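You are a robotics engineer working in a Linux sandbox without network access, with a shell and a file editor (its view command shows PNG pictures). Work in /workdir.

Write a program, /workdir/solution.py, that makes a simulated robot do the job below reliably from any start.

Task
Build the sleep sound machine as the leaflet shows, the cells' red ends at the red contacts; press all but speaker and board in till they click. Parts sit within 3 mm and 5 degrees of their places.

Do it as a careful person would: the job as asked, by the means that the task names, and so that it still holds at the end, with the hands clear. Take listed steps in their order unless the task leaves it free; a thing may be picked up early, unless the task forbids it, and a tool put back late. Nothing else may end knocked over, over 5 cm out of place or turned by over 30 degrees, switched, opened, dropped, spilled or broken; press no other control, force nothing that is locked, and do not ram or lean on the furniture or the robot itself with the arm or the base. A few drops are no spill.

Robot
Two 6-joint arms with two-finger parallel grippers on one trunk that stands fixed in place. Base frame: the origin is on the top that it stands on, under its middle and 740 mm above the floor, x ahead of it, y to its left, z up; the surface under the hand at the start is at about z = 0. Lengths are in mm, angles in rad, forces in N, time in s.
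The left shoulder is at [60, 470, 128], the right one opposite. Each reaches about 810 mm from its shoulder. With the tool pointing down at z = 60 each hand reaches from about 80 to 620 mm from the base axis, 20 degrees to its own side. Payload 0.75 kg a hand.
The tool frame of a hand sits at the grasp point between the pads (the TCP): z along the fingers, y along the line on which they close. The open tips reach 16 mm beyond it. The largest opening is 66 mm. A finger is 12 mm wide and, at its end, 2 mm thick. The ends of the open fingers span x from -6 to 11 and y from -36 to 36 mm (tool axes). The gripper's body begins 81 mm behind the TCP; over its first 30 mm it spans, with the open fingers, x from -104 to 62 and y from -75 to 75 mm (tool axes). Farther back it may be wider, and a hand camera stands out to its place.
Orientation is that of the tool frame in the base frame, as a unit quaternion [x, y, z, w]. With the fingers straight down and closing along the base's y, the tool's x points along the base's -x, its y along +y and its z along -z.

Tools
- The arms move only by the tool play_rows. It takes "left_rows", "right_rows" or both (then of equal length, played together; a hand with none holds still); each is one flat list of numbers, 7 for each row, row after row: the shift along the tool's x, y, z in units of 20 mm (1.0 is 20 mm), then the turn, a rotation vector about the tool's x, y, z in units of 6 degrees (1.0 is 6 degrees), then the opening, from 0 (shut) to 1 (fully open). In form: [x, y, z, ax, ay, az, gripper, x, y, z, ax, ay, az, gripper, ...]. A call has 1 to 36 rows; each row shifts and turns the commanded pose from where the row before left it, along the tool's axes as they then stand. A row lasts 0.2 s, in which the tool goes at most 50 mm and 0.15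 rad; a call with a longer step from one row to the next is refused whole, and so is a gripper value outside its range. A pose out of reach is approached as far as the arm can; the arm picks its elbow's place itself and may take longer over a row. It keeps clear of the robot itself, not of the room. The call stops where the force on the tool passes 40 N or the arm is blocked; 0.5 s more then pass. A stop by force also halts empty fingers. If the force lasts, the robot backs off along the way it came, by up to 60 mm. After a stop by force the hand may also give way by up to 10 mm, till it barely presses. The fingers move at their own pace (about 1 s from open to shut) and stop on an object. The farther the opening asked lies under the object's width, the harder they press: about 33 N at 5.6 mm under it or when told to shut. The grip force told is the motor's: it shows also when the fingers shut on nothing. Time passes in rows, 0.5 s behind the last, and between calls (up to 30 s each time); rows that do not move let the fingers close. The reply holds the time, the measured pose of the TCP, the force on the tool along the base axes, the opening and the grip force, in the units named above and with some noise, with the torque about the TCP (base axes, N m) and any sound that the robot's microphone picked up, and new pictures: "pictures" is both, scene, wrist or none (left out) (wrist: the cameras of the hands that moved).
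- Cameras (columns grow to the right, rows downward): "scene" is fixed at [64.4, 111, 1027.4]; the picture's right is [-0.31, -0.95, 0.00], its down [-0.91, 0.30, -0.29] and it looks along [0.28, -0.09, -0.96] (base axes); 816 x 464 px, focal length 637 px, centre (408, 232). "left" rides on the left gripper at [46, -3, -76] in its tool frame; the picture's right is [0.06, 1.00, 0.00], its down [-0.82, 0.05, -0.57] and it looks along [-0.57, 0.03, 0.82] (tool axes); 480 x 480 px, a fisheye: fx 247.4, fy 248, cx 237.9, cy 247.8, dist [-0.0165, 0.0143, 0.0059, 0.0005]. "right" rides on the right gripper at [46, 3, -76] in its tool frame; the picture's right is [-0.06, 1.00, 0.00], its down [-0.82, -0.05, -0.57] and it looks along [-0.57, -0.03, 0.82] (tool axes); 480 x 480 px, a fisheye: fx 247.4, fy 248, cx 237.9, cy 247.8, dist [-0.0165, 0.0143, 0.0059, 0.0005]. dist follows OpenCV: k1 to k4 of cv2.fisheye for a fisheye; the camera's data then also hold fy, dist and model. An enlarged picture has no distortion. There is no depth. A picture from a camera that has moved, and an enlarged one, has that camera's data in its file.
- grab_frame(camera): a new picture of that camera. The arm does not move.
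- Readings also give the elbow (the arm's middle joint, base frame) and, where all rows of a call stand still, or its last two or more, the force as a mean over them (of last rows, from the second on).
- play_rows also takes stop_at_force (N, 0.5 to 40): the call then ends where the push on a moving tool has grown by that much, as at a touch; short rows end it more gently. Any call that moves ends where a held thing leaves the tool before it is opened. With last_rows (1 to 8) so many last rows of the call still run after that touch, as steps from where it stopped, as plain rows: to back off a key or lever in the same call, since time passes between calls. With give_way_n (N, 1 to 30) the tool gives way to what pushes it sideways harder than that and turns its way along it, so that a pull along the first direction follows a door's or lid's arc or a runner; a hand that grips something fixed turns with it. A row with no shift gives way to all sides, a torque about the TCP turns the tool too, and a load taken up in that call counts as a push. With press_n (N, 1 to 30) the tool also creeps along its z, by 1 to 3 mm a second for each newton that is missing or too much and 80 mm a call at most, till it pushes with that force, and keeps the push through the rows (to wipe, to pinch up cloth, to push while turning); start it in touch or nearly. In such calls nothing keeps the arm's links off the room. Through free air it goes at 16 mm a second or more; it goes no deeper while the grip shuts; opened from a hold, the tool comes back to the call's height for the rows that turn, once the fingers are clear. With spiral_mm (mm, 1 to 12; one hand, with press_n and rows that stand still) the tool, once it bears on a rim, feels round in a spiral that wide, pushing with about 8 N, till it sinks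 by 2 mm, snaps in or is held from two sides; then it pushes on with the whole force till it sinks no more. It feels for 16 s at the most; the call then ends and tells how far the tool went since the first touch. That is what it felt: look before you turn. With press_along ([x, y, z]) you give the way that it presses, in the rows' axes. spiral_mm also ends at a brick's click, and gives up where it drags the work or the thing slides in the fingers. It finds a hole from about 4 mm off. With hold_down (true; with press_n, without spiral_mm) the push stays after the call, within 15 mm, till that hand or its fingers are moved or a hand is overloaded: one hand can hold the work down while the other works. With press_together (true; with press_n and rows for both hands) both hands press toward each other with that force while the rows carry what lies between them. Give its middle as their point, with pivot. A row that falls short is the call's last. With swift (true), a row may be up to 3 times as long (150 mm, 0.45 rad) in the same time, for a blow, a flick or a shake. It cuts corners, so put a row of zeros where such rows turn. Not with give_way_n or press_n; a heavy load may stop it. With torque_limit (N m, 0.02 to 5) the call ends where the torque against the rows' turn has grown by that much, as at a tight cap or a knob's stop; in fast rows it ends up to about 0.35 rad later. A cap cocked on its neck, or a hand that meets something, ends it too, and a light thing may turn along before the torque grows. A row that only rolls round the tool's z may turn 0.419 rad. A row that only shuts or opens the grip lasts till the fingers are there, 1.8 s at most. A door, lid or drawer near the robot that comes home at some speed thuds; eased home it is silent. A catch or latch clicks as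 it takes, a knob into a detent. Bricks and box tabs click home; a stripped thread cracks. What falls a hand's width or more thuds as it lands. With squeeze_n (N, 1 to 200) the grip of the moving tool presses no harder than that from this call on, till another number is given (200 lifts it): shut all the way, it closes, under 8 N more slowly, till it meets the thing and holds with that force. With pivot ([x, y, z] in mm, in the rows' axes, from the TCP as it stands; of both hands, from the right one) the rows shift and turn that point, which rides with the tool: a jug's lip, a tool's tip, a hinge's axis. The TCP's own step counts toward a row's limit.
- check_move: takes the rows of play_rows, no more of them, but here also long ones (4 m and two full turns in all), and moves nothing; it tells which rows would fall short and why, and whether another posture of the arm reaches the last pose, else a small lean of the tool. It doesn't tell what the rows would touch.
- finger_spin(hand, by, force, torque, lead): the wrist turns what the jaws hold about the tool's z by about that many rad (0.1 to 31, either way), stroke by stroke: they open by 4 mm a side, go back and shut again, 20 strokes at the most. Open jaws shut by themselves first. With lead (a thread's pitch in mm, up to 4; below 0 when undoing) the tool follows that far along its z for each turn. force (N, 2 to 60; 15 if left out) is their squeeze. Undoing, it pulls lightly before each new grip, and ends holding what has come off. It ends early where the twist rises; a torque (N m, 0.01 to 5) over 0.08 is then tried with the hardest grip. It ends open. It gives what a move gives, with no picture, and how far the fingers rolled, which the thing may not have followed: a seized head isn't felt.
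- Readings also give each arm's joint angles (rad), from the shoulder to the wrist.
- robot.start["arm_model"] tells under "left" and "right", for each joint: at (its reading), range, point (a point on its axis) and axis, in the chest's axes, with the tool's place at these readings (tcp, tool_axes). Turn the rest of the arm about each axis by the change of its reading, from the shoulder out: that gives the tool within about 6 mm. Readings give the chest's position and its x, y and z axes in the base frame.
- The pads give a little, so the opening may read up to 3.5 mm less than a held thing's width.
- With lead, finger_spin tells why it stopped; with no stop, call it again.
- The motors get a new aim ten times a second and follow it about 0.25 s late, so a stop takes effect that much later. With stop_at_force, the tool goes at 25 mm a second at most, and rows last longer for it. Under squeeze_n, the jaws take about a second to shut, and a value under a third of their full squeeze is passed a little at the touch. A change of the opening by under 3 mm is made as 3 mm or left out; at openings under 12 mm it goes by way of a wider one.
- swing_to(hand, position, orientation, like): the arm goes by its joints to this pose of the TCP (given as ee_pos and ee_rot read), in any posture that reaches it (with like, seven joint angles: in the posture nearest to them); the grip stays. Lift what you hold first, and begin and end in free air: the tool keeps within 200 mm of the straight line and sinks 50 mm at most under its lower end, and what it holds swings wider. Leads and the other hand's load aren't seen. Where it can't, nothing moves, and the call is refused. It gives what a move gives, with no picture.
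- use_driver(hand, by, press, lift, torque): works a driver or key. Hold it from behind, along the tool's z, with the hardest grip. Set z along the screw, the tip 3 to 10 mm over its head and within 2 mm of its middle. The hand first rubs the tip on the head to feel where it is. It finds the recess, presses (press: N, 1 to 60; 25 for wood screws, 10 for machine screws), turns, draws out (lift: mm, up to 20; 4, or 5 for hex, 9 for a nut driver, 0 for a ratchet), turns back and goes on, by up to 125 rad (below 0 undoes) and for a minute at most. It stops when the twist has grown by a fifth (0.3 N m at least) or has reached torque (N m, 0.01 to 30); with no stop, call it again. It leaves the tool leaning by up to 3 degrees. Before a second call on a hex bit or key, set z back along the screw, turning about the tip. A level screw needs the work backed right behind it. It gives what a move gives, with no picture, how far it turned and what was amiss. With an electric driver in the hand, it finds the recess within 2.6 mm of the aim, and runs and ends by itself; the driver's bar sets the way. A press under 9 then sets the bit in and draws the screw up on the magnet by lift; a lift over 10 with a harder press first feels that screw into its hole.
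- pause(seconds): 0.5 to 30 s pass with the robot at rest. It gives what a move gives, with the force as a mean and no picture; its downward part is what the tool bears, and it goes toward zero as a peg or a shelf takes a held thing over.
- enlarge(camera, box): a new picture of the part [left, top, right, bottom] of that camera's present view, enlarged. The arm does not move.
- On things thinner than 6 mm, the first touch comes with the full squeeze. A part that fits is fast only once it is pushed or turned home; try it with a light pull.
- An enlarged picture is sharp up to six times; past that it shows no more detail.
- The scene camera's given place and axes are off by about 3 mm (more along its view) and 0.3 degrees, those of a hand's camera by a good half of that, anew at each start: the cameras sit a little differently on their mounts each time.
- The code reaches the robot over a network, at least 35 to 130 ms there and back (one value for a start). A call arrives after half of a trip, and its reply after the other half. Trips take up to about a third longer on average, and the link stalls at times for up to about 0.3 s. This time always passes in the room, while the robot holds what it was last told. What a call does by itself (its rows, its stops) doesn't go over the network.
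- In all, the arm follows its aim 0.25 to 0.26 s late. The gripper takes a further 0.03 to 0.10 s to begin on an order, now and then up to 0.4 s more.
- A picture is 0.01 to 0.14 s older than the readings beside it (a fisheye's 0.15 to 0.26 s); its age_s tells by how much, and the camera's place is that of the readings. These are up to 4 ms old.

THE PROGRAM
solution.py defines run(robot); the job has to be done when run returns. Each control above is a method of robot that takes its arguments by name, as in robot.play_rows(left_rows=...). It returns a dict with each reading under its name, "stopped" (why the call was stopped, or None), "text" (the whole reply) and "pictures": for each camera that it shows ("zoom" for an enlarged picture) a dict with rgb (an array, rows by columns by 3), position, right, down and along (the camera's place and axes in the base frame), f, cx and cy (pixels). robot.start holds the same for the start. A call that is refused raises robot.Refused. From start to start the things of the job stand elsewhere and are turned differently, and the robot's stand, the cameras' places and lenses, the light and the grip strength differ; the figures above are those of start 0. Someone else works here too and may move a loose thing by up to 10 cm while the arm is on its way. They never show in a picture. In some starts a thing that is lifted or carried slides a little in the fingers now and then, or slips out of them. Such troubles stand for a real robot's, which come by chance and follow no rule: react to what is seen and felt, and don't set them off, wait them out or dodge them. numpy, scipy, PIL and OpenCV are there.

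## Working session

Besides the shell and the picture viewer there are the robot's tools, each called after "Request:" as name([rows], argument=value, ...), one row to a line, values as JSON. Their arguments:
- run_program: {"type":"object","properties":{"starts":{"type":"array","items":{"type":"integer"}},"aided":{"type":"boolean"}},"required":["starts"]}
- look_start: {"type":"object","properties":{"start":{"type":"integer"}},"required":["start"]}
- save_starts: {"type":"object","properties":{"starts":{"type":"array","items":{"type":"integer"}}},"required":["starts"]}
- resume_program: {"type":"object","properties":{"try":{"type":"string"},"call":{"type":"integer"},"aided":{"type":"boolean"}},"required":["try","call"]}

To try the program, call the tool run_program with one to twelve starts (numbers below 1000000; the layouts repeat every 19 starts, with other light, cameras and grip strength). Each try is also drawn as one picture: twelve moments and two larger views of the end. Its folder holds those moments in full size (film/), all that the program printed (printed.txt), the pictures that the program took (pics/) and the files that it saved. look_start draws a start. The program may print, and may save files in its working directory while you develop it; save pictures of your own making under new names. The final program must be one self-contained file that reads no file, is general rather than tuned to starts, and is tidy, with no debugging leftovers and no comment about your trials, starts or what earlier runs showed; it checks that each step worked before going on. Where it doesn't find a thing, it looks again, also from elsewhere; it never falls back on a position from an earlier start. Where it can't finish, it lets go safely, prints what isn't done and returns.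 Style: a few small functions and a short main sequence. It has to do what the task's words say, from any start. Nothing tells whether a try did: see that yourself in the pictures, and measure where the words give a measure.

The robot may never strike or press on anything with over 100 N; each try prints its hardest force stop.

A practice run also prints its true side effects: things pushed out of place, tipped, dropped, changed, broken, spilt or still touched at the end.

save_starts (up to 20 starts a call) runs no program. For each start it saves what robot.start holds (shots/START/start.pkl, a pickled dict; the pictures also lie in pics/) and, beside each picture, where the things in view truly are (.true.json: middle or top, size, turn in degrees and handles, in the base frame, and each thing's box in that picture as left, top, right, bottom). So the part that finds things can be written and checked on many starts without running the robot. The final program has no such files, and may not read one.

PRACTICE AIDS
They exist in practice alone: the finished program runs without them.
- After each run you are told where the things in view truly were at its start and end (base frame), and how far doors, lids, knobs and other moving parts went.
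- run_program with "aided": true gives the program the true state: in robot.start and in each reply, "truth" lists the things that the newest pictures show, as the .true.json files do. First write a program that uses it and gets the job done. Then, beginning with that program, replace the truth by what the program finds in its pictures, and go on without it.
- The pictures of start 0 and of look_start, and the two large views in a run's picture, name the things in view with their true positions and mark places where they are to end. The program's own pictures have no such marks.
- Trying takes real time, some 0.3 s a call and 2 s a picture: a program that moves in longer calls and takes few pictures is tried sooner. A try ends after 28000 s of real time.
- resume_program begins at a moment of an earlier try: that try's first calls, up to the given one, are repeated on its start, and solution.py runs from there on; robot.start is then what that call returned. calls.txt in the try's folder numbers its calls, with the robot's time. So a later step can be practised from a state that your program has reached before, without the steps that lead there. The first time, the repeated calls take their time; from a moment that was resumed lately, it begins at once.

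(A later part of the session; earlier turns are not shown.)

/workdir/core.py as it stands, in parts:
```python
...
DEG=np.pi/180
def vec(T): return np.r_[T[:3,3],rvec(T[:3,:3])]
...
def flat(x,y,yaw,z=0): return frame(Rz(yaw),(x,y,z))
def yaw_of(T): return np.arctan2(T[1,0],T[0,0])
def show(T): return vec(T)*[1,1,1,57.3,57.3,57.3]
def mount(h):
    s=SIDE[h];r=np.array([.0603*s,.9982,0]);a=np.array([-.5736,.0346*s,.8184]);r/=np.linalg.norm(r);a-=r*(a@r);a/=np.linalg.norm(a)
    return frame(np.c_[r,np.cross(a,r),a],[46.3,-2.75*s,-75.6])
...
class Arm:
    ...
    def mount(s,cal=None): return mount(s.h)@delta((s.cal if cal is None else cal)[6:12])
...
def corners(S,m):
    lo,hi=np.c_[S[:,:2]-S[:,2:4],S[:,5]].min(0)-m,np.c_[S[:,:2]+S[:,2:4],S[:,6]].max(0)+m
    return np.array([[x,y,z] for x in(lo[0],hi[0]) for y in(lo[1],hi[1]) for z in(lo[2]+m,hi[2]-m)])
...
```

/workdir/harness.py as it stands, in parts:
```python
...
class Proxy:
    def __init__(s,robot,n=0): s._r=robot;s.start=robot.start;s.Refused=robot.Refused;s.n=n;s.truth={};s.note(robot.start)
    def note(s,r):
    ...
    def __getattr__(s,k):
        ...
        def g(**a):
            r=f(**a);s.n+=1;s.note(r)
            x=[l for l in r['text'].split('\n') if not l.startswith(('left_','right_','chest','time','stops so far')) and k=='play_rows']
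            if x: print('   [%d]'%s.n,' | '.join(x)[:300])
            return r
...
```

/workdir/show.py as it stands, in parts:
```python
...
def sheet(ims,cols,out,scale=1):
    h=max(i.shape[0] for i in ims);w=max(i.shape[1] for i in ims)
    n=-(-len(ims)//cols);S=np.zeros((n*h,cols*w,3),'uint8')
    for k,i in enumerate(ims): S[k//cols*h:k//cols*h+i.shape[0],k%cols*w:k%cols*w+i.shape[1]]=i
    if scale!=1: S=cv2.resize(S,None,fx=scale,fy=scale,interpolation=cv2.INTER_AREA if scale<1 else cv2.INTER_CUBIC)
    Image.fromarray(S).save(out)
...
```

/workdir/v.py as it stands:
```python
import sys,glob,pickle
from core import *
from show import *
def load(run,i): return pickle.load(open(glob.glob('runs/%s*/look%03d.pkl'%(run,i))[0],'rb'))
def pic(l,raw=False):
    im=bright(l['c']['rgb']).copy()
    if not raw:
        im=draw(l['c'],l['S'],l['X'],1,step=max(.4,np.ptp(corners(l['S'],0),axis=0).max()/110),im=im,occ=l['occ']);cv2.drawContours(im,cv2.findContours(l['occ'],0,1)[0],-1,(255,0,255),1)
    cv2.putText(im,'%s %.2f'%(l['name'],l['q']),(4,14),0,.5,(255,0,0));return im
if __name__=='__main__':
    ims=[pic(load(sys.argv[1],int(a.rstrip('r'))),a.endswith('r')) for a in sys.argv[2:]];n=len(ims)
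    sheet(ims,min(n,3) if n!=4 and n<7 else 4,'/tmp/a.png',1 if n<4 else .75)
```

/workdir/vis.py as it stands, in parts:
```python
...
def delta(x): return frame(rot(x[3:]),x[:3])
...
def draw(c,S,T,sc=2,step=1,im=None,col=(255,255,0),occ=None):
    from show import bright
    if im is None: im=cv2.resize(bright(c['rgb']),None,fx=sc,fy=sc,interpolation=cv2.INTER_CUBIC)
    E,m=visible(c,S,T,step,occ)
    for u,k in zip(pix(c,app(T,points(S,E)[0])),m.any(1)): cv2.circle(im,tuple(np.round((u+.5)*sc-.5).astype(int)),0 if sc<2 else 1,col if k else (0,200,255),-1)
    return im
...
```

Request:
run_program(starts=[14,0,10], aided=true)

```text
start 14: the program ran to its end; ended at 417 s after 175 calls; force stops 2, the hardest at 45 N; side effects: none; picture: runs/013_start14/film.png
truly, at the start (base frame, mm): sound machine chassis middle [333.0, 17.0, 17.0], turned -91.0 degrees; small speaker middle [290.0, 240.0, 19.0], turned -83.0 degrees; circuit board middle [396.0, 290.0, 26.0], turned -168.0 degrees; lithium cell middle [255.0, 341.0, 11.0], turned -83.0 degrees; lithium cell middle [299.0, 347.0, 11.0], turned 97.0 degrees; sound machine cover middle [380.0, -233.0, 25.0], turned -97.0 degrees; speaker grille middle [284.0, -166.0, 12.0], turned -97.0 degrees; sound cartridge middle [307.0, -285.0, 23.0], turned -97.0 degrees; power button middle [307.0, -229.0, 11.0], turned -97.0 degrees; control knob middle [258.0, -219.0, 12.0], turned -97.0 degrees; control knob middle [222.0, -300.0, 12.0], turned 64.0 degrees; cover tray middle [322.0, -226.0, 6.0], turned -97.0 degrees; cell tray middle [331.0, 297.0, 7.0], turned -83.0 degrees; leaflet middle [585.0, 24.0, 133.0], turned -87.0 degrees
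truly, at the end (base frame, mm): sound machine chassis middle [333.0, 17.0, 17.0], turned -91.0 degrees; small speaker middle [290.0, 240.0, 19.0], turned -83.0 degrees; circuit board middle [396.0, 290.0, 26.0], turned -168.0 degrees; lithium cell middle [255.0, 341.0, 11.0], turned -83.0 degrees; lithium cell middle [299.0, 347.0, 11.0], turned 97.0 degrees; sound machine cover middle [380.0, -233.0, 25.0], turned -97.0 degrees; speaker grille middle [284.0, -166.0, 12.0], turned -97.0 degrees; sound cartridge middle [307.0, -285.0, 23.0], turned -97.0 degrees; power button middle [307.0, -229.0, 11.0], turned -97.0 degrees; control knob middle [258.0, -219.0, 12.0], turned -97.0 degrees; control knob middle [222.0, -300.0, 12.0], turned 64.0 degrees; cell tray middle [331.0, 297.0, 7.0], turned -83.0 degrees; cover tray middle [322.0, -226.0, 6.0], turned -97.0 degrees
 -0.02  0.13]
   [141] right joints allow a turn about the tool's z of: [4.189, -1.92]
  look 44 chassis q 0.84 n 803 [ 0.09  0.17  0.34  0.04  0.23 -0.03]
   [143] right joints allow a turn about the tool's z of: [4.014, -1.92]
  look 45 chassis q 0.64 n 773 [ 0.08 -0.35  0.3  -0.4   0.05  0.26]
   [145] right joints allow a turn about the tool's z of: [0.873, -5.061]
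  look 46 chassis q 1.04 n 848 [ 0.14 -0.52 -0.75 -0.53  0.04  0.21]
   [147] right joints allow a turn about the tool's z of: [0.524, -5.411]
  look 47 chassis q 0.70 n 814 [-0.27 -0.37  0.89  0.64 -0.53 -0.  ]
   [149] right joints allow a turn about the tool's z of: [3.491, -2.443]
  look 48 chassis q 0.75 n 782 [ 0.09 -0.1   0.03 -0.75  0.18  0.07]
   [151] right joints allow a turn about the tool's z of: [1.92, -4.014]
  look 49 chassis q 0.88 n 883 [ 0.16  0.01 -0.39 -1.    0.02  0.05]
   [153] right joints allow a turn about the tool's z of: [4.363, -1.571]
  look 50 chassis q 0.90 n 899 [ 0.16 -0.7  -0.66 -1.01  0.04  0.18]
   [155] right joints allow a turn about the tool's z of: [4.189, -1.745]
  look 51 chassis q 0.72 n 716 [ 0.09 -0.29 -0.04 -0.69  0.26  0.01]
   [157] right joints allow a turn about the tool's z of: [0.175, -5.76]
  look 52 chassis q 0.75 n 750 [ 0.35 -0.72  2.92  0.26  0.28  0.13]
   [159] right joints allow a turn about the tool's z of: [4.363, -1.571]
  look 53 chassis q 0.81 n 724 [ 0.1  -0.31 -0.05 -0.89  0.24  0.02]
   [161] right joints allow a turn about the tool's z of: [0.175, -5.76]
  look 54 chassis q 0.68 n 772 [ 0.23 -0.47 -0.02 -1.1  -0.29  0.28]
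   [163] right joints allow a turn about the tool's z of: [3.84, -2.269]
  look 55 cover q 0.91 n 437 [-5.68 -4.68 -0.39 -0.65 -0.21  1.34]
   [165] right joints allow a turn about the tool's z of: [2.443, -3.491]
  look 56 cover q 1.02 n 391 [-0.31 -0.38 -0.63 -0.08  0.1   0.11]
   [167] right joints allow a turn about the tool's z of: [4.363, -1.571]
  look 57 cover q 1.07 n 391 [ 0.84  0.3  -0.05  0.5  -0.1  -0.01]
   [169] right joints allow a turn about the tool's z of: [3.491, -2.443]
  look 58 cover q 1.01 n 440 [-0.26 -0.58 -0.83 -0.44 -0.09 -0.09]
   [171] right joints allow a turn about the tool's z of: [1.92, -4.014]
  look 59 cover q 1.01 n 435 [-0.58 -0.56 -0.63  0.02  0.21  0.14]
   [173] right joints allow a turn about the tool's z of: [3.491, -2.443]
  look 60 cover q 1.13 n 400 [ 0.96  0.14 -0.35  0.57 -0.23 -0.12]
   [175] right joints allow a turn about the tool's z of: [2.793, -3.142]

start 0: the program ran to its end; ended at 400 s after 173 calls; force stops 3, the hardest at 47 N; side effects: none; picture: runs/013_start0/film.png
truly, at the start (base frame, mm): sound machine chassis middle [357.0, 25.0, 17.0], turned 17.0 degrees; small speaker middle [273.0, 222.0, 19.0], turned -89.0 degrees; circuit board middle [371.0, 354.0, 25.0], turned 169.0 degrees; lithium cell middle [248.0, 327.0, 11.0], turned -89.0 degrees; lithium cell middle [293.0, 328.0, 11.0], turned 91.0 degrees; sound machine cover middle [389.0, -260.0, 25.0], turned -96.0 degrees; speaker grille middle [292.0, -195.0, 12.0], turned -96.0 degrees; sound cartridge middle [318.0, -313.0, 23.0], turned -96.0 degrees; power button middle [316.0, -258.0, 11.0], turned -96.0 degrees; control knob middle [267.0, -248.0, 12.0], turned -96.0 degrees; control knob middle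 [166.0, -340.0, 8.0], turned -150.0 degrees; cover tray middle [332.0, -254.0, 6.0], turned -96.0 degrees; cell tray middle [319.0, 276.0, 7.0], turned -89.0 degrees; leaflet middle [584.0, 38.0, 133.0], turned -95.0 degrees
truly, at the end (base frame, mm): sound machine chassis middle [357.0, 25.0, 17.0], turned 17.0 degrees; small speaker middle [273.0, 222.0, 19.0], turned -89.0 degrees; circuit board middle [371.0, 354.0, 25.0], turned 169.0 degrees; lithium cell middle [248.0, 327.0, 11.0], turned -89.0 degrees; lithium cell middle [293.0, 328.0, 11.0], turned 91.0 degrees; sound machine cover middle [389.0, -260.0, 25.0], turned -96.0 degrees; speaker grille middle [292.0, -195.0, 12.0], turned -96.0 degrees; sound cartridge middle [318.0, -313.0, 23.0], turned -96.0 degrees; power button middle [316.0, -258.0, 11.0], turned -96.0 degrees; control knob middle [267.0, -248.0, 12.0], turned -96.0 degrees; control knob middle [166.0, -340.0, 8.0], turned -150.0 degrees; cell tray middle [319.0, 276.0, 7.0], turned -89.0 degrees; cover tray middle [332.0, -254.0, 6.0], turned -96.0 degrees
.31  0.11]
   [139] right joints allow a turn about the tool's z of: [4.712, -1.222]
  look 43 chassis q 0.95 n 698 [-0.44 -0.67  0.02 -0.66  0.22  0.29]
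   [141] right joints allow a turn about the tool's z of: [4.189, -1.745]
  look 44 chassis q 0.88 n 722 [-0.53 -0.68  0.5   0.47 -0.21 -0.02]
   [143] right joints allow a turn about the tool's z of: [1.047, -5.061]
  look 45 chassis q 1.01 n 840 [-0.33 -0.25 -0.35 -0.59 -0.09  0.06]
   [145] right joints allow a turn about the tool's z of: [0.698, -5.411]
  look 46 chassis q 0.95 n 901 [-0.47 -0.18 -0.19 -0.4  -0.05  0.02]
   [147] right joints allow a turn about the tool's z of: [4.363, -1.745]
  look 47 chassis q 0.97 n 714 [ 0.13 -0.27 -0.47 -0.78  0.07  0.04]
   [149] right joints allow a turn about the tool's z of: [2.793, -3.316]
  look 48 chassis q 0.99 n 762 [-0.41 -0.54  0.    0.05 -0.01  0.11]
   [151] right joints allow a turn about the tool's z of: [4.363, -1.571]
  look 49 chassis q 1.04 n 800 [-0.37 -0.3  -0.14 -0.68  0.1   0.11]
   [153] right joints allow a turn about the tool's z of: [4.189, -1.745]
  look 50 chassis q 0.92 n 689 [-0.54 -0.25 -0.32 -0.3   0.07  0.1 ]
   [155] right joints allow a turn about the tool's z of: [0.349, -5.76]
  look 51 chassis q 0.99 n 773 [-0.35 -0.52 -0.16 -0.77 -0.18  0.05]
   [157] right joints allow a turn about the tool's z of: [4.538, -1.571]
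  look 52 chassis q 0.99 n 772 [-0.12 -0.71 -0.29 -0.99  0.06  0.03]
   [159] right joints allow a turn about the tool's z of: [0.349, -5.76]
  look 53 chassis q 0.80 n 769 [-0.08 -0.26 -0.22 -0.16 -0.3   0.12]
   [161] right joints allow a turn about the tool's z of: [3.84, -2.094]
  look 54 cover q 0.80 n 433 [ 1.13  3.15 -2.34  2.98 -1.03  0.57]
   [163] right joints allow a turn about the tool's z of: [2.269, -3.665]
  look 55 cover q 0.93 n 358 [-0.6  -1.79  1.9  -1.33 -0.24 -0.34]
   [165] right joints allow a turn about the tool's z of: [4.538, -1.571]
  look 56 cover q 1.12 n 388 [ 0.16 -2.13  3.02 -3.07  1.05 -0.19]
   [167] right joints allow a turn about the tool's z of: [3.665, -2.443]
  look 57 cover q 1.01 n 440 [-0.56 -2.53  2.03 -4.11  0.49 -0.29]
   [169] right joints allow a turn about the tool's z of: [1.92, -4.014]
  look 58 cover q 1.08 n 441 [-1.08 -2.21  2.36 -3.27  1.07 -0.11]
   [171] right joints allow a turn about the tool's z of: [3.491, -2.443]
  look 59 cover q 1.20 n 392 [ 0.19 -2.77  2.31 -3.13  0.82 -0.26]
   [173] right joints allow a turn about the tool's z of: [2.793, -3.142]

start 10: the program ran to its end; ended at 400 s after 175 calls; force stops 2, the hardest at 45 N; side effects: none; picture: runs/013_start10/film.png
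truly, at the start (base frame, mm): sound machine chassis middle [351.0, 25.0, 17.0], turned 164.0 degrees; small speaker middle [282.0, 153.0, 19.0], turned -87.0 degrees; circuit board middle [389.0, 132.0, 22.0], turned 13.0 degrees; lithium cell middle [255.0, 256.0, 11.0], turned -87.0 degrees; lithium cell middle [300.0, 259.0, 11.0], turned 93.0 degrees; sound machine cover middle [378.0, -265.0, 25.0], turned -90.0 degrees; speaker grille middle [275.0, -210.0, 12.0], turned -90.0 degrees; sound cartridge middle [312.0, -325.0, 23.0], turned -90.0 degrees; power button middle [305.0, -270.0, 11.0], turned -90.0 degrees; control knob middle [255.0, -265.0, 12.0], turned -90.0 degrees; control knob middle [253.0, -344.0, 12.0], turned -66.0 degrees; cell tray middle [327.0, 207.0, 7.0], turned -87.0 degrees; leaflet middle [581.0, 81.0, 133.0], turned -92.0 degrees; cover tray middle [320.0, -265.0, 6.0], turned -90.0 degrees
truly, at the end (base frame, mm): sound machine chassis middle [351.0, 25.0, 17.0], turned 164.0 degrees; small speaker middle [282.0, 153.0, 19.0], turned -87.0 degrees; circuit board middle [389.0, 132.0, 22.0], turned 13.0 degrees; lithium cell middle [255.0, 256.0, 11.0], turned -87.0 degrees; lithium cell middle [300.0, 259.0, 11.0], turned 93.0 degrees; sound machine cover middle [378.0, -265.0, 25.0], turned -90.0 degrees; speaker grille middle [275.0, -210.0, 12.0], turned -90.0 degrees; sound cartridge middle [312.0, -325.0, 23.0], turned -90.0 degrees; power button middle [305.0, -270.0, 11.0], turned -90.0 degrees; control knob middle [255.0, -265.0, 12.0], turned -90.0 degrees; control knob middle [253.0, -344.0, 12.0], turned -66.0 degrees; cover tray middle [320.0, -265.0, 6.0], turned -90.0 degrees; cell tray middle [327.0,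 207.0, 7.0], turned -87.0 degrees; leaflet middle [581.0, 81.0, 133.0], turned -92.0 degrees
.71 -0.08]
   [141] right joints allow a turn about the tool's z of: [4.538, -1.571]
  look 44 chassis q 0.89 n 660 [ 0.43 -0.28 -0.98  0.81  0.14  0.02]
   [143] right joints allow a turn about the tool's z of: [4.189, -1.745]
  look 45 chassis q 0.68 n 727 [-0.13  0.69 -0.49 -2.34 -0.35  0.18]
   [145] right joints allow a turn about the tool's z of: [1.047, -4.887]
  look 46 chassis q 0.89 n 848 [ 0.37  0.33 -0.62  0.05  0.26  0.03]
   [147] right joints allow a turn about the tool's z of: [0.698, -5.236]
  look 47 chassis q 0.68 n 763 [ 0.45  0.37 -0.46  0.95  0.53 -0.12]
   [149] right joints allow a turn about the tool's z of: [3.84, -2.094]
  look 48 chassis q 0.92 n 706 [-0.13  0.67  0.09  0.54  0.39 -0.23]
   [151] right joints allow a turn about the tool's z of: [2.269, -3.84]
  look 49 chassis q 0.85 n 720 [-0.    0.52 -0.04  0.08  0.68 -0.43]
   [153] right joints allow a turn about the tool's z of: [4.363, -1.571]
  look 50 chassis q 0.93 n 857 [-0.11  0.87 -0.47  0.14  0.2  -0.11]
   [155] right joints allow a turn about the tool's z of: [4.363, -1.745]
  look 51 chassis q 0.88 n 675 [ 0.09 -0.11 -0.42  0.44  0.25 -0.09]
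   [157] right joints allow a turn about the tool's z of: [0.349, -5.585]
  look 52 chassis q 0.67 n 730 [-0.08 -0.01  0.1   0.74  1.17  0.04]
   [159] right joints allow a turn about the tool's z of: [4.538, -1.571]
  look 53 chassis q 0.90 n 783 [-0.85  1.1  -0.73  0.72  0.25 -0.  ]
   [161] right joints allow a turn about the tool's z of: [0.349, -5.585]
  look 54 chassis q 0.58 n 695 [ 0.16  0.72  0.89 -0.13  1.17 -0.35]
   [163] right joints allow a turn about the tool's z of: [3.84, -2.094]
  look 55 cover q 0.87 n 440 [-6.4  -5.42 -2.52  1.2   1.07  0.33]
   [165] right joints allow a turn about the tool's z of: [2.618, -3.491]
  look 56 cover q 0.88 n 365 [ 2.19 -2.39  2.92 -2.13 -0.76 -0.13]
   [167] right joints allow a turn about the tool's z of: [4.538, -1.396]
  look 57 cover q 1.02 n 385 [ 2.69 -1.9   3.75 -1.58 -0.97 -0.15]
   [169] right joints allow a turn about the tool's z of: [3.665, -2.269]
  look 58 cover q 1.02 n 403 [ 2.94 -2.05  2.55 -1.33 -1.4  -0.45]
   [171] right joints allow a turn about the tool's z of: [2.094, -3.84]
  look 59 cover q 0.84 n 443 [ 2.05 -2.1   2.81 -1.2  -0.68 -0.08]
   [173] right joints allow a turn about the tool's z of: [3.316, -2.618]
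  look 60 cover q 1.05 n 400 [ 2.52 -1.55  3.92 -1.47 -1.07 -0.31]
   [175] right joints allow a turn about the tool's z of: [2.967, -3.142]
```

```bash
cd /workdir && sed -i "s/'stops so far')/'stops so far','left joints','right joints')/; s/s.note(robot.start)/s.note(robot.start);sys.stdout=open('log.txt','w',buffering=1)/" harness.py; cat > p.py <<'E'
from core import *
import pickle
for st in(14,0,10):
    log,tr=pickle.load(open(f'runs/013_start{st}/log.pkl','rb'));print('start',st);last=None
    for g,p,A_,T,cmd,r in log:
        if (g,p)!=last: print('\n',g,p,end=': ')
        last=g,p;print('%.0f>%.1f(%.0f)'%(A_[2,3],T[2,3],r['left_ft_force'][2])+('*' if r['stopped'] else ''),end=' ')
    print()
E
python3 p.py; grep -h STOP runs/013_*/printed.txt | cut -c1-150; grep -c 'out of reach' runs/013_*/printed.txt
```

```text
start 14

 66 0: 24>27.7(3) 21>24.2(3) 18>21.8(3) 15>19.2(4) 12>15.9(5) 9>15.9(14) 6>15.9(17) 
 30 0: 24>29.2(2) 21>25.7(3) 18>22.9(2) 15>19.0(2) 12>16.8(3) 9>15.8(7) 6>15.8(14) 
 0 0: 24>30.0(3) 21>26.7(4) 18>23.8(3) 15>21.0(3) 12>18.4(4) 9>15.5(7) 6>15.5(15) -2>15.5(31) 16>15.7(-1)* 16>15.8(3)* 
 30 24: 24>38.0(3) 21>36.7(2) 18>36.0(3) 15>35.5(3) 12>34.9(3) 9>33.7(3) 6>32.7(2) 
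 30 -24: 24>51.4(3) 21>48.8(3) 18>44.5(3) 15>42.0(3) 12>38.8(4) 9>35.9(3) 6>33.0(3) 
start 0

 66 0: 24>29.6(2) 21>25.9(3) 18>20.8(3) 15>19.5(3) 12>16.6(3) 9>16.2(12) 6>16.1(20) 
 30 0: 24>28.9(3) 21>24.6(3) 18>21.8(3) 15>17.9(3) 12>16.2(7) 9>16.2(10) 6>16.3(19) 
 0 0: 24>27.7(3) 21>24.4(2) 18>21.8(3) 15>18.6(3) 12>16.2(8) 9>16.1(15) 6>16.1(19) 16>16.3(-1)* 16>16.2(3)* 17>16.5(-1)* 
 30 24: 24>28.0(2) 21>24.6(2) 18>21.2(4) 15>17.9(3) 12>15.9(4) 9>15.9(10) 6>15.9(16) 
 30 -24: 24>27.7(4) 21>24.8(3) 18>21.9(3) 15>19.4(1) 12>18.7(8) 9>18.6(16) 6>18.5(19) 
start 10

 66 0: 24>29.1(2) 21>25.2(3) 18>23.1(4) 15>19.7(4) 12>16.4(6) 9>16.3(13) 6>16.4(22) 
 30 0: 24>28.6(2) 21>24.6(2) 18>22.3(3) 15>19.0(4) 12>16.4(9) 9>16.4(15) 6>16.4(21) 
 0 0: 24>27.8(3) 21>24.4(4) 18>20.5(2) 15>18.4(4) 12>16.2(11) 9>16.1(16) 6>16.1(21) -2>16.1(37) 16>16.4(-1)* 16>16.4(2)* 
 30 24: 24>33.7(4) 21>33.3(3) 18>33.1(3) 15>33.0(2) 12>32.6(3) 9>32.4(3) 6>32.3(2) 
 30 -24: 24>51.7(2) 21>48.6(3) 18>44.7(2) 15>42.6(3) 12>39.8(3) 9>36.7(3) 6>33.7(3) 
STOP stopped in row 9 (left hand): the force on the tool passed its limit at 43 N (the readings are from after the stop); the commanded pose is now th
STOP stopped in row 25 (left hand): the force on the tool passed its limit at 44 N (the readings are from after the stop); the commanded pose is now t
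STOP stopped in row 22 (left hand): the force on the tool passed its limit at 47 N (the readings are from after the stop); the commanded pose is now t
STOP stopped in row 3 (left hand): the force on the tool passed its limit at 44 N (the readings are from after the stop); the commanded pose is now th
STOP stopped in row 25 (left hand): the force on the tool passed its limit at 45 N (the readings are from after the stop); the commanded pose is now t
STOP stopped in row 6 (left hand): the force on the tool passed its limit at 45 N (the readings are from after the stop); the commanded pose is now th
STOP stopped in row 25 (left hand): the force on the tool passed its limit at 45 N (the readings are from after the stop); the commanded pose is now t
STOP None
runs/013_start0/printed.txt:0
runs/013_start10/printed.txt:0
runs/013_start14/printed.txt:1
```

```bash
cd /workdir && cat > t6.py <<'E'
from v import *
import sys
def obs(st,h):
    L=[pickle.load(open(f,'rb')) for f in sorted(glob.glob(f'runs/013_start{st}/look*.pkl'))];O=[]
    for l in L:
        if l['h']==h and l['name'] in('cal','chassis'):
            X,f=fit(l['c'],CHASSIS,l['X'],(1,1,1,.02,.02,.02),1.2,l['occ']);O.append((ik(h,l['read']),X,f['H']))
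    return O
import os
if not os.path.exists('/tmp/o2.pkl'): pickle.dump({(st,h):obs(st,h) for st in(14,0,10) for h in SIDE},open('/tmp/o2.pkl','wb'))
D=pickle.load(open('/tmp/o2.pkl','rb'))
def torque(h,q):
    T,ax,pt=fk(h,q,full=True);ms=[(1.,(pt[1]+pt[2])/2,1),(.9,(pt[2]+pt[4])/2,3),(1.,T[:3,3]-110*T[:3,2],5)]
    return np.array([sum(m*np.cross(p-pt[j],[0,0,-9.81e-3])@ax[j] for m,p,k in ms if j<=k) for j in range(6)])
def run(O,h,pc,pb,pl,pf=1e-9):
    tq=[torque(h,o[0]) for o in O];pr=np.r_[.03,.02,.02,.05,.05,.07,1,1,2,.004,.004,.004,[pc]*6,[pb]*6,[pl]*4,pf]
    def res(x,raw=False):
        r=[]
        for (q,X,H),t in zip(O,tq):
            X=X.copy();X[2,3]*=1+x[28]
            r.append(vec(inv(flat(*x[-3:]))@fk(h,q+x[:6]+x[12:18]*t+x[18:24]*np.tanh(t/.03),np.array((59.55,300,300,199.65))+x[24:28])@mount(h)@delta(x[6:12])@X))
        r=np.array(r);return r*[1,1,1,57.3,57.3,57.3] if raw else np.r_[(r/[.3,.3,.3,.008,.004,.002]).ravel(),x[:-3]/pr]
    q,X,H=O[0];W=fk(h,q)@mount(h)@X;x=np.r_[0*pr,W[:2,3],yaw_of(W)];x=least_squares(res,x,x_scale=np.r_[pr,1,1,.01],loss='soft_l1').x;return x,res(x,1)
if __name__=='__main__':
  for (st,h),O in D.items():
    print(st,h,len(O))
    for name,a in dict(base=(1e-9,1e-9,1e-9),sag=(.02,1e-9,1e-9),lash=(1e-9,.01,1e-9),both=(.02,.01,1e-9),links=(1e-9,1e-9,3),foc=(1e-9,1e-9,1e-9,.02)).items():
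        x,r=run(O,h,*a);print('  %5s'%name,np.sqrt((r**2).mean(0)),x[1:6]/DEG,x[6:9],*([x[13:17]/DEG] if a[0]>1e-6 else []),*([x[19:23]/DEG] if a[1]>1e-6 else []),*([x[24:28]] if a[2]>1e-6 else []),*([x[28:29]*100] if len(a)>3 else []))
E
time python3 t6.py
```

```text
14 left 23
   base [0.31 0.3  0.88 0.93 0.33 0.08] [-0.29  0.1   2.68  1.71 -4.48] [-0.05 -0.27  0.25]
    sag [0.31 0.26 0.86 0.93 0.33 0.08] [-0.44  0.59  2.68  1.71 -4.48] [-0.05 -0.23  0.21] [ 0.02 -0.11 -0.03  0.08]
   lash [0.31 0.29 0.88 0.94 0.33 0.08] [-0.2   0.05  2.68  1.71 -4.47] [-0.05 -0.18  0.11] [-0.05  0.01 -0.02  0.  ]
   both [0.3  0.26 0.86 0.93 0.33 0.08] [-0.36  0.49  2.68  1.71 -4.49] [-0.06 -0.21  0.2 ] [ 0.02 -0.12  0.05  0.05] [-0.09  0.12 -0.02  0.02]
  links [0.32 0.28 0.85 0.94 0.33 0.08] [-0.25  0.05  2.68  1.71 -4.49] [-0.06 -0.22  0.12] [-0.1   1.67  1.04  1.45]
    foc [0.32 0.3  0.86 0.94 0.33 0.08] [-0.29  0.1   2.68  1.71 -4.48] [-0.06 -0.28  0.8 ] [-0.31]
14 right 22
   base [0.15 0.19 0.87 0.92 0.19 0.09] [-0.03  0.09  2.4  -0.1  -2.8 ] [-0.21 -0.96  2.44]
    sag [0.15 0.2  0.87 0.93 0.2  0.09] [ 0.08  0.11  2.4  -0.07 -2.76] [-0.22 -0.72  2.11] [ 0.   -0.03 -0.15  0.  ]
   lash [0.14 0.19 0.87 0.93 0.19 0.09] [ 0.03  0.01  2.4  -0.11 -2.81] [-0.23 -0.84  2.28] [ 0.01  0.   -0.02  0.03]
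   both [0.14 0.19 0.88 0.93 0.2  0.09] [ 0.07  0.13  2.4  -0.09 -2.78] [-0.22 -0.71  2.11] [ 0.   -0.05 -0.13 -0.06] [ 0.02  0.03 -0.    0.04]
  links [0.15 0.2  0.87 0.93 0.19 0.09] [-0.02  0.07  2.39 -0.1  -2.81] [-0.21 -0.02  1.04] [0.   0.63 0.41 2.22]
    foc [0.15 0.19 0.88 0.92 0.19 0.09] [-0.03  0.09  2.4  -0.1  -2.8 ] [-0.21 -0.95  2.38] [0.03]
0 left 22
   base [0.21 0.25 1.02 0.49 0.23 0.1 ] [ 0.06  0.05 -0.29 -0.13  0.22] [-0.17 -0.52 -4.37]
    sag [0.21 0.21 0.99 0.5  0.23 0.1 ] [-0.13  0.14 -0.3  -0.15  0.25] [-0.15 -0.54 -4.32] [ 0.02 -0.    0.02  0.12]
   lash [0.2  0.25 1.02 0.49 0.23 0.1 ] [ 0.04  0.04 -0.3  -0.13  0.22] [-0.16 -0.54 -4.34] [0.01 0.01 0.   0.01]
   both [0.18 0.22 0.98 0.5  0.24 0.1 ] [-0.11  0.14 -0.3  -0.15  0.25] [-0.15 -0.58 -4.27] [ 0.02 -0.01 -0.16  0.18] [-0.03  0.03  0.05 -0.02]
  links [0.21 0.25 0.98 0.49 0.23 0.1 ] [ 0.06  0.07 -0.3  -0.14  0.21] [-0.15 -0.89 -3.85] [0.19 1.08 0.54 0.17]
    foc [0.21 0.26 1.   0.49 0.23 0.1 ] [ 0.06  0.05 -0.3  -0.13  0.22] [-0.17 -0.52 -3.83] [-0.3]
0 right 22
   base [0.2  0.25 0.27 0.39 0.14 0.08] [ 0.17 -0.1  -0.39  0.02  0.31] [ 0.35 -0.2  -1.5 ]
    sag [0.2  0.24 0.27 0.39 0.14 0.08] [ 0.18 -0.18 -0.39  0.03  0.29] [ 0.35 -0.14 -1.6 ] [-0.    0.02 -0.01 -0.08]
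   lash [0.2  0.24 0.27 0.39 0.14 0.08] [ 0.13 -0.07 -0.39  0.03  0.3 ] [ 0.35 -0.23 -1.46] [ 0.03 -0.02  0.01 -0.02]
   both [0.2  0.24 0.27 0.39 0.14 0.08] [ 0.15 -0.13 -0.39  0.04  0.29] [ 0.35 -0.13 -1.58] [-0.    0.02 -0.09 -0.04] [ 0.04 -0.03  0.03 -0.02]
  links [0.2  0.25 0.26 0.4  0.14 0.08] [ 0.17 -0.06 -0.39  0.02  0.29] [ 0.35 -0.23 -1.42] [ 0.1  -0.98 -0.97 -1.01]
    foc [0.2  0.25 0.27 0.39 0.14 0.08] [ 0.17 -0.1  -0.39  0.02  0.31] [ 0.35 -0.21 -1.98] [0.29]
10 left 22
   base [0.22 0.18 0.94 0.65 0.27 0.08] [ 0.09  0.2  -0.85  1.02 -1.34] [ 2.03 -1.17 -2.08]
    sag [0.23 0.19 0.93 0.65 0.25 0.08] [ 0.29  0.22 -0.87  1.06 -1.35] [ 2.   -1.09 -2.24] [-0.01 -0.05 -0.14  0.06]
   lash [0.22 0.19 0.94 0.65 0.26 0.08] [ 0.09  0.14 -0.86  1.02 -1.34] [ 2.03 -1.15 -2.12] [ 0.02  0.04 -0.01  0.01]
   both [0.23 0.19 0.92 0.65 0.25 0.08] [ 0.23  0.19 -0.86  1.06 -1.35] [ 2.01 -1.11 -2.22] [-0.01 -0.05 -0.22  0.07] [ 0.06  0.05  0.02 -0.01]
  links [0.24 0.14 0.9  0.65 0.24 0.08] [ 0.03  0.15 -0.84  1.05 -1.3 ] [ 2.02 -1.49 -1.79] [0.25 2.84 2.87 2.33]
    foc [0.24 0.16 0.9  0.66 0.27 0.08] [ 0.1   0.19 -0.85  1.02 -1.35] [ 2.04 -1.18 -0.54] [-0.89]
10 right 22
   base [0.29 0.34 0.55 1.4  0.52 0.12] [-0.31  0.19  1.72  1.32  4.36] [-2.28  0.81  3.86]
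    sag [0.27 0.33 0.55 1.39 0.51 0.12] [-0.51  0.22  1.7   1.25  4.41] [-2.34  0.47  4.35] [0.01 0.01 0.15 0.26]
   lash [0.3  0.32 0.56 1.39 0.5  0.12] [-0.33  0.23  1.71  1.29  4.4 ] [-2.29  0.59  4.17] [-0.08  0.06  0.04  0.02]
   both [0.26 0.35 0.54 1.39 0.51 0.12] [-0.37  0.17  1.71  1.26  4.4 ] [-2.33  0.41  4.44] [ 0.01 -0.   -0.07  0.39] [-0.09  0.04  0.06 -0.04]
  links [0.29 0.34 0.54 1.4  0.52 0.12] [-0.21  0.11  1.71  1.32  4.36] [-2.29  0.83  3.84] [-0.38  0.17 -0.18 -0.03]
    foc [0.28 0.33 0.56 1.39 0.52 0.12] [-0.31  0.18  1.71  1.32  4.37] [-2.28  0.81  2.6 ] [0.75]
real	1m55.024s
user	2m21.961s
sys	0m1.215s
```

```bash
cd /workdir && cat > t7.py <<'E'
from t6 import *
REF=[]
for (st,h),O in D.items():
    def res(x,raw=False):
        r=np.array([vec(inv(flat(*x[-3:]))@fk(h,q+x[:6])@mount(h)@delta(x[6:12])@X) for q,X,H in O])
        return r*[1,1,1,57.3,57.3,57.3] if raw else np.r_[(r/[.3,.3,.3,.008,.004,.002]).ravel(),x[:12]/CAL_PRIOR/[1,1,1,1,1,1,1.5,1.5,1.5,1,1,1]]
    q,X,H=O[0];W=fk(h,q)@mount(h)@X;x=np.r_[np.zeros(12),W[:2,3],yaw_of(W)]
    for loss in('soft_l1','cauchy'): x=least_squares(res,x,x_scale=np.r_[CAL_PRIOR,1,1,.01],loss=loss).x
    r=res(x,1);print(st,h,x[1:6]/DEG,x[6:9],x[9:12]/DEG,'\n  z',r[:,2].round(1),'\n  rx',r[:,3].round(1))
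    for i,f in enumerate(sorted(glob.glob(f'runs/013_start{st}/look*.pkl'))):
        l=pickle.load(open(f,'rb'))
        if l['h']!=h: continue
        l['C']=fk(h,ik(h,l['read'])+x[:6])@mount(h)@delta(x[6:12]);l['st']=st;l['i']=i
        if l['name'] in('cal','chassis'): l['name']='chassis';l['ref']=inv(l['C'])@flat(*x[-3:])
        REF.append(l)
pickle.dump(REF,open('/tmp/ref.pkl','wb'))
E
python3 t7.py
```

```text
14 left [-0.33  0.13  2.67  1.7  -4.45] [-0.04 -0.39  0.24] [-0.03 -0.11 -0.06] 
  z [ 0.1  0.9  0.1 -0.2 -0.1 -0.1 -0.   0.1 -0.1  0.   0.5  1.4  0.  -0.1  0.4 -0.3  1.1 -0.4 -0.1  0.2  0.2 -0.1  3.8] 
  rx [-0.3  1.  -0.1  1.4  0.2  0.3  0.4  0.6  0.6  0.7  2.5  0.1  0.  -0.2  0.   0.2  0.3  0.1 -0.1 -0.1  3.   0.  -0.7]
14 right [-0.04  0.09  2.38 -0.1  -2.85] [-0.26 -1.03  2.41] [0.1  0.21 0.09] 
  z [-0.5  0.4 -0.1 -0.1 -0.1 -0.6 -0.2  0.1  0.9  0.2 -0.4  0.4  0.4 -0.4  1.3  0.1 -0.2 -0.2  0.1  3.7  0.1  0.3] 
  rx [-0.3  1.2 -0.1  0.8 -0.3  0.   0.3  0.6  3.3 -0.8  0.   0.7  0.1  0.2  1.7 -0.2 -0.4 -0.4 -0.2  1.  -0.3 -0.5]
0 left [ 0.04  0.07 -0.29 -0.13  0.23] [-0.07 -0.53 -4.39] [ 0.03 -0.08 -0.05] 
  z [ 0.1  0.   0.1 -0.1 -0.1  0.3 -0.1 -0.3 -0.4  0.4 -0.2  0.4 -0.2 -0.2  4.7  0.   0.6  0.2  0.1 -0.3 -0.1  0.6] 
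  rx [ 0.4 -0.2  0.3  0.4  0.1  0.2  0.4  0.3  0.2  0.5 -0.1  0.1 -0.3  0.3  1.7 -0.9 -0.3  0.2 -0.2 -0.1  0.2  0.4]
0 right [ 0.15 -0.08 -0.39  0.01  0.33] [ 0.31 -0.3  -1.42] [-0.07 -0.02 -0.02] 
  z [ 0.4 -0.2  0.1 -0.3  0.1 -0.  -0.3  0.1  0.2 -0.   0.3  0.4  0.8 -0.2 -0.1 -0.3  0.2  0.  -0.2 -0.  -0.2  0. ] 
  rx [-0.4 -0.2 -0.6 -0.3  0.4 -0.2 -0.2  0.6  0.1 -0.6  0.1 -0.2  0.9 -0.1  0.1 -0.3  0.5 -0.1  0.2 -0.3 -0.4  0.4]
10 left [ 0.08  0.22 -0.84  1.03 -1.31] [ 2.02 -1.08 -2.26] [ 0.06 -0.2  -0.11] 
  z [ 0.5 -0.5  0.1 -0.   0.1 -0.2 -0.1 -0.1  0.2 -0.2  0.4  0.3 -0.  -0.4  4.2  0.4  0.4  0.2 -0.1  1.1 -0.2 -0.1] 
  rx [-0.5  0.3 -0.   0.3  0.4 -0.2 -0.4  0.2  0.  -0.1 -0.1 -0.   0.7 -0.3 -1.8 -0.2 -0.2 -0.3  0.1 -2.2 -0.1 -0.1]
10 right [-0.34  0.22  1.72  1.32  4.33] [-2.4   0.7   3.89] [-0.11 -0.05 -0.01] 
  z [ 0.4  0.1  0.3 -0.1 -0.4 -0.8 -0.1  0.4  0.2  1.  -0.4 -0.5 -0.3 -0.2  0.1  0.7  0.3 -0.  -0.   0.7 -0.3  1.6] 
  rx [ 0.8 -0.5  0.9  0.4  0.  -0.3  0.5  0.   1.5 -0.2  0.3  1.  -5.8  0.   1.2  0.7  0.1 -0.1  0.6  1.   0.7 -0.3]
```

```bash
cd /workdir && cat > p.py <<'E'
from v import *
R=pickle.load(open('/tmp/ref.pkl','rb'));ims=[]
for st,h,k in((14,'left',22),(0,'left',14),(10,'right',12),(14,'right',8)):
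    l=[l for l in R if l['st']==st and l['h']==h and 'ref' in l][k];c=l['c']
    u=pix(c,app(l['ref'],corners(CHASSIS,0)));lo=np.maximum(u.min(0),0).astype(int);hi=u.max(0).astype(int);k=600/(hi-lo).max()
    a=draw(c,CHASSIS,l['ref'],3,1.5,occ=l['occ']);ims.append(cv2.resize(a[3*lo[1]:3*hi[1],3*lo[0]:3*hi[0]],None,fx=k/3,fy=k/3,interpolation=cv2.INTER_AREA))
    for X in(l['ref'],l['X']):
        X2,f=fit(c,CHASSIS,X,(.3,.3,.3,.003,.003,.003),2,l['occ']);print(st,h,f['q'],f['n'],show(inv(l['ref'])@X2))
sheet(ims,2,'/tmp/a.png')
E
python3 p.py
```

```text
14 left 0.7130561272169388 912 [-0.01  0.07  0.27  0.16 -0.25 -0.03]
14 left 0.7176852832619128 923 [-0.11  0.16  0.48  0.7  -1.39  0.13]
0 left 0.6420814793388903 836 [-0.6   0.13  0.09  0.06 -0.1   0.09]
0 left 0.6518525534631271 742 [-0.71  0.3   4.45  1.22 -0.65  0.05]
10 right 0.6441034856153954 841 [-0.06  0.24 -0.   -0.12 -0.09  0.04]
10 right 0.6657129579886222 846 [-0.18 -0.01 -0.07 -2.47 -0.46  0.23]
14 right 0.6593305121602958 867 [-0.06 -0.1   0.25  0.11 -0.04  0.05]
14 right 0.6603016812299248 870 [-0.53 -0.53  2.32  0.77  0.9   0.3 ]
```

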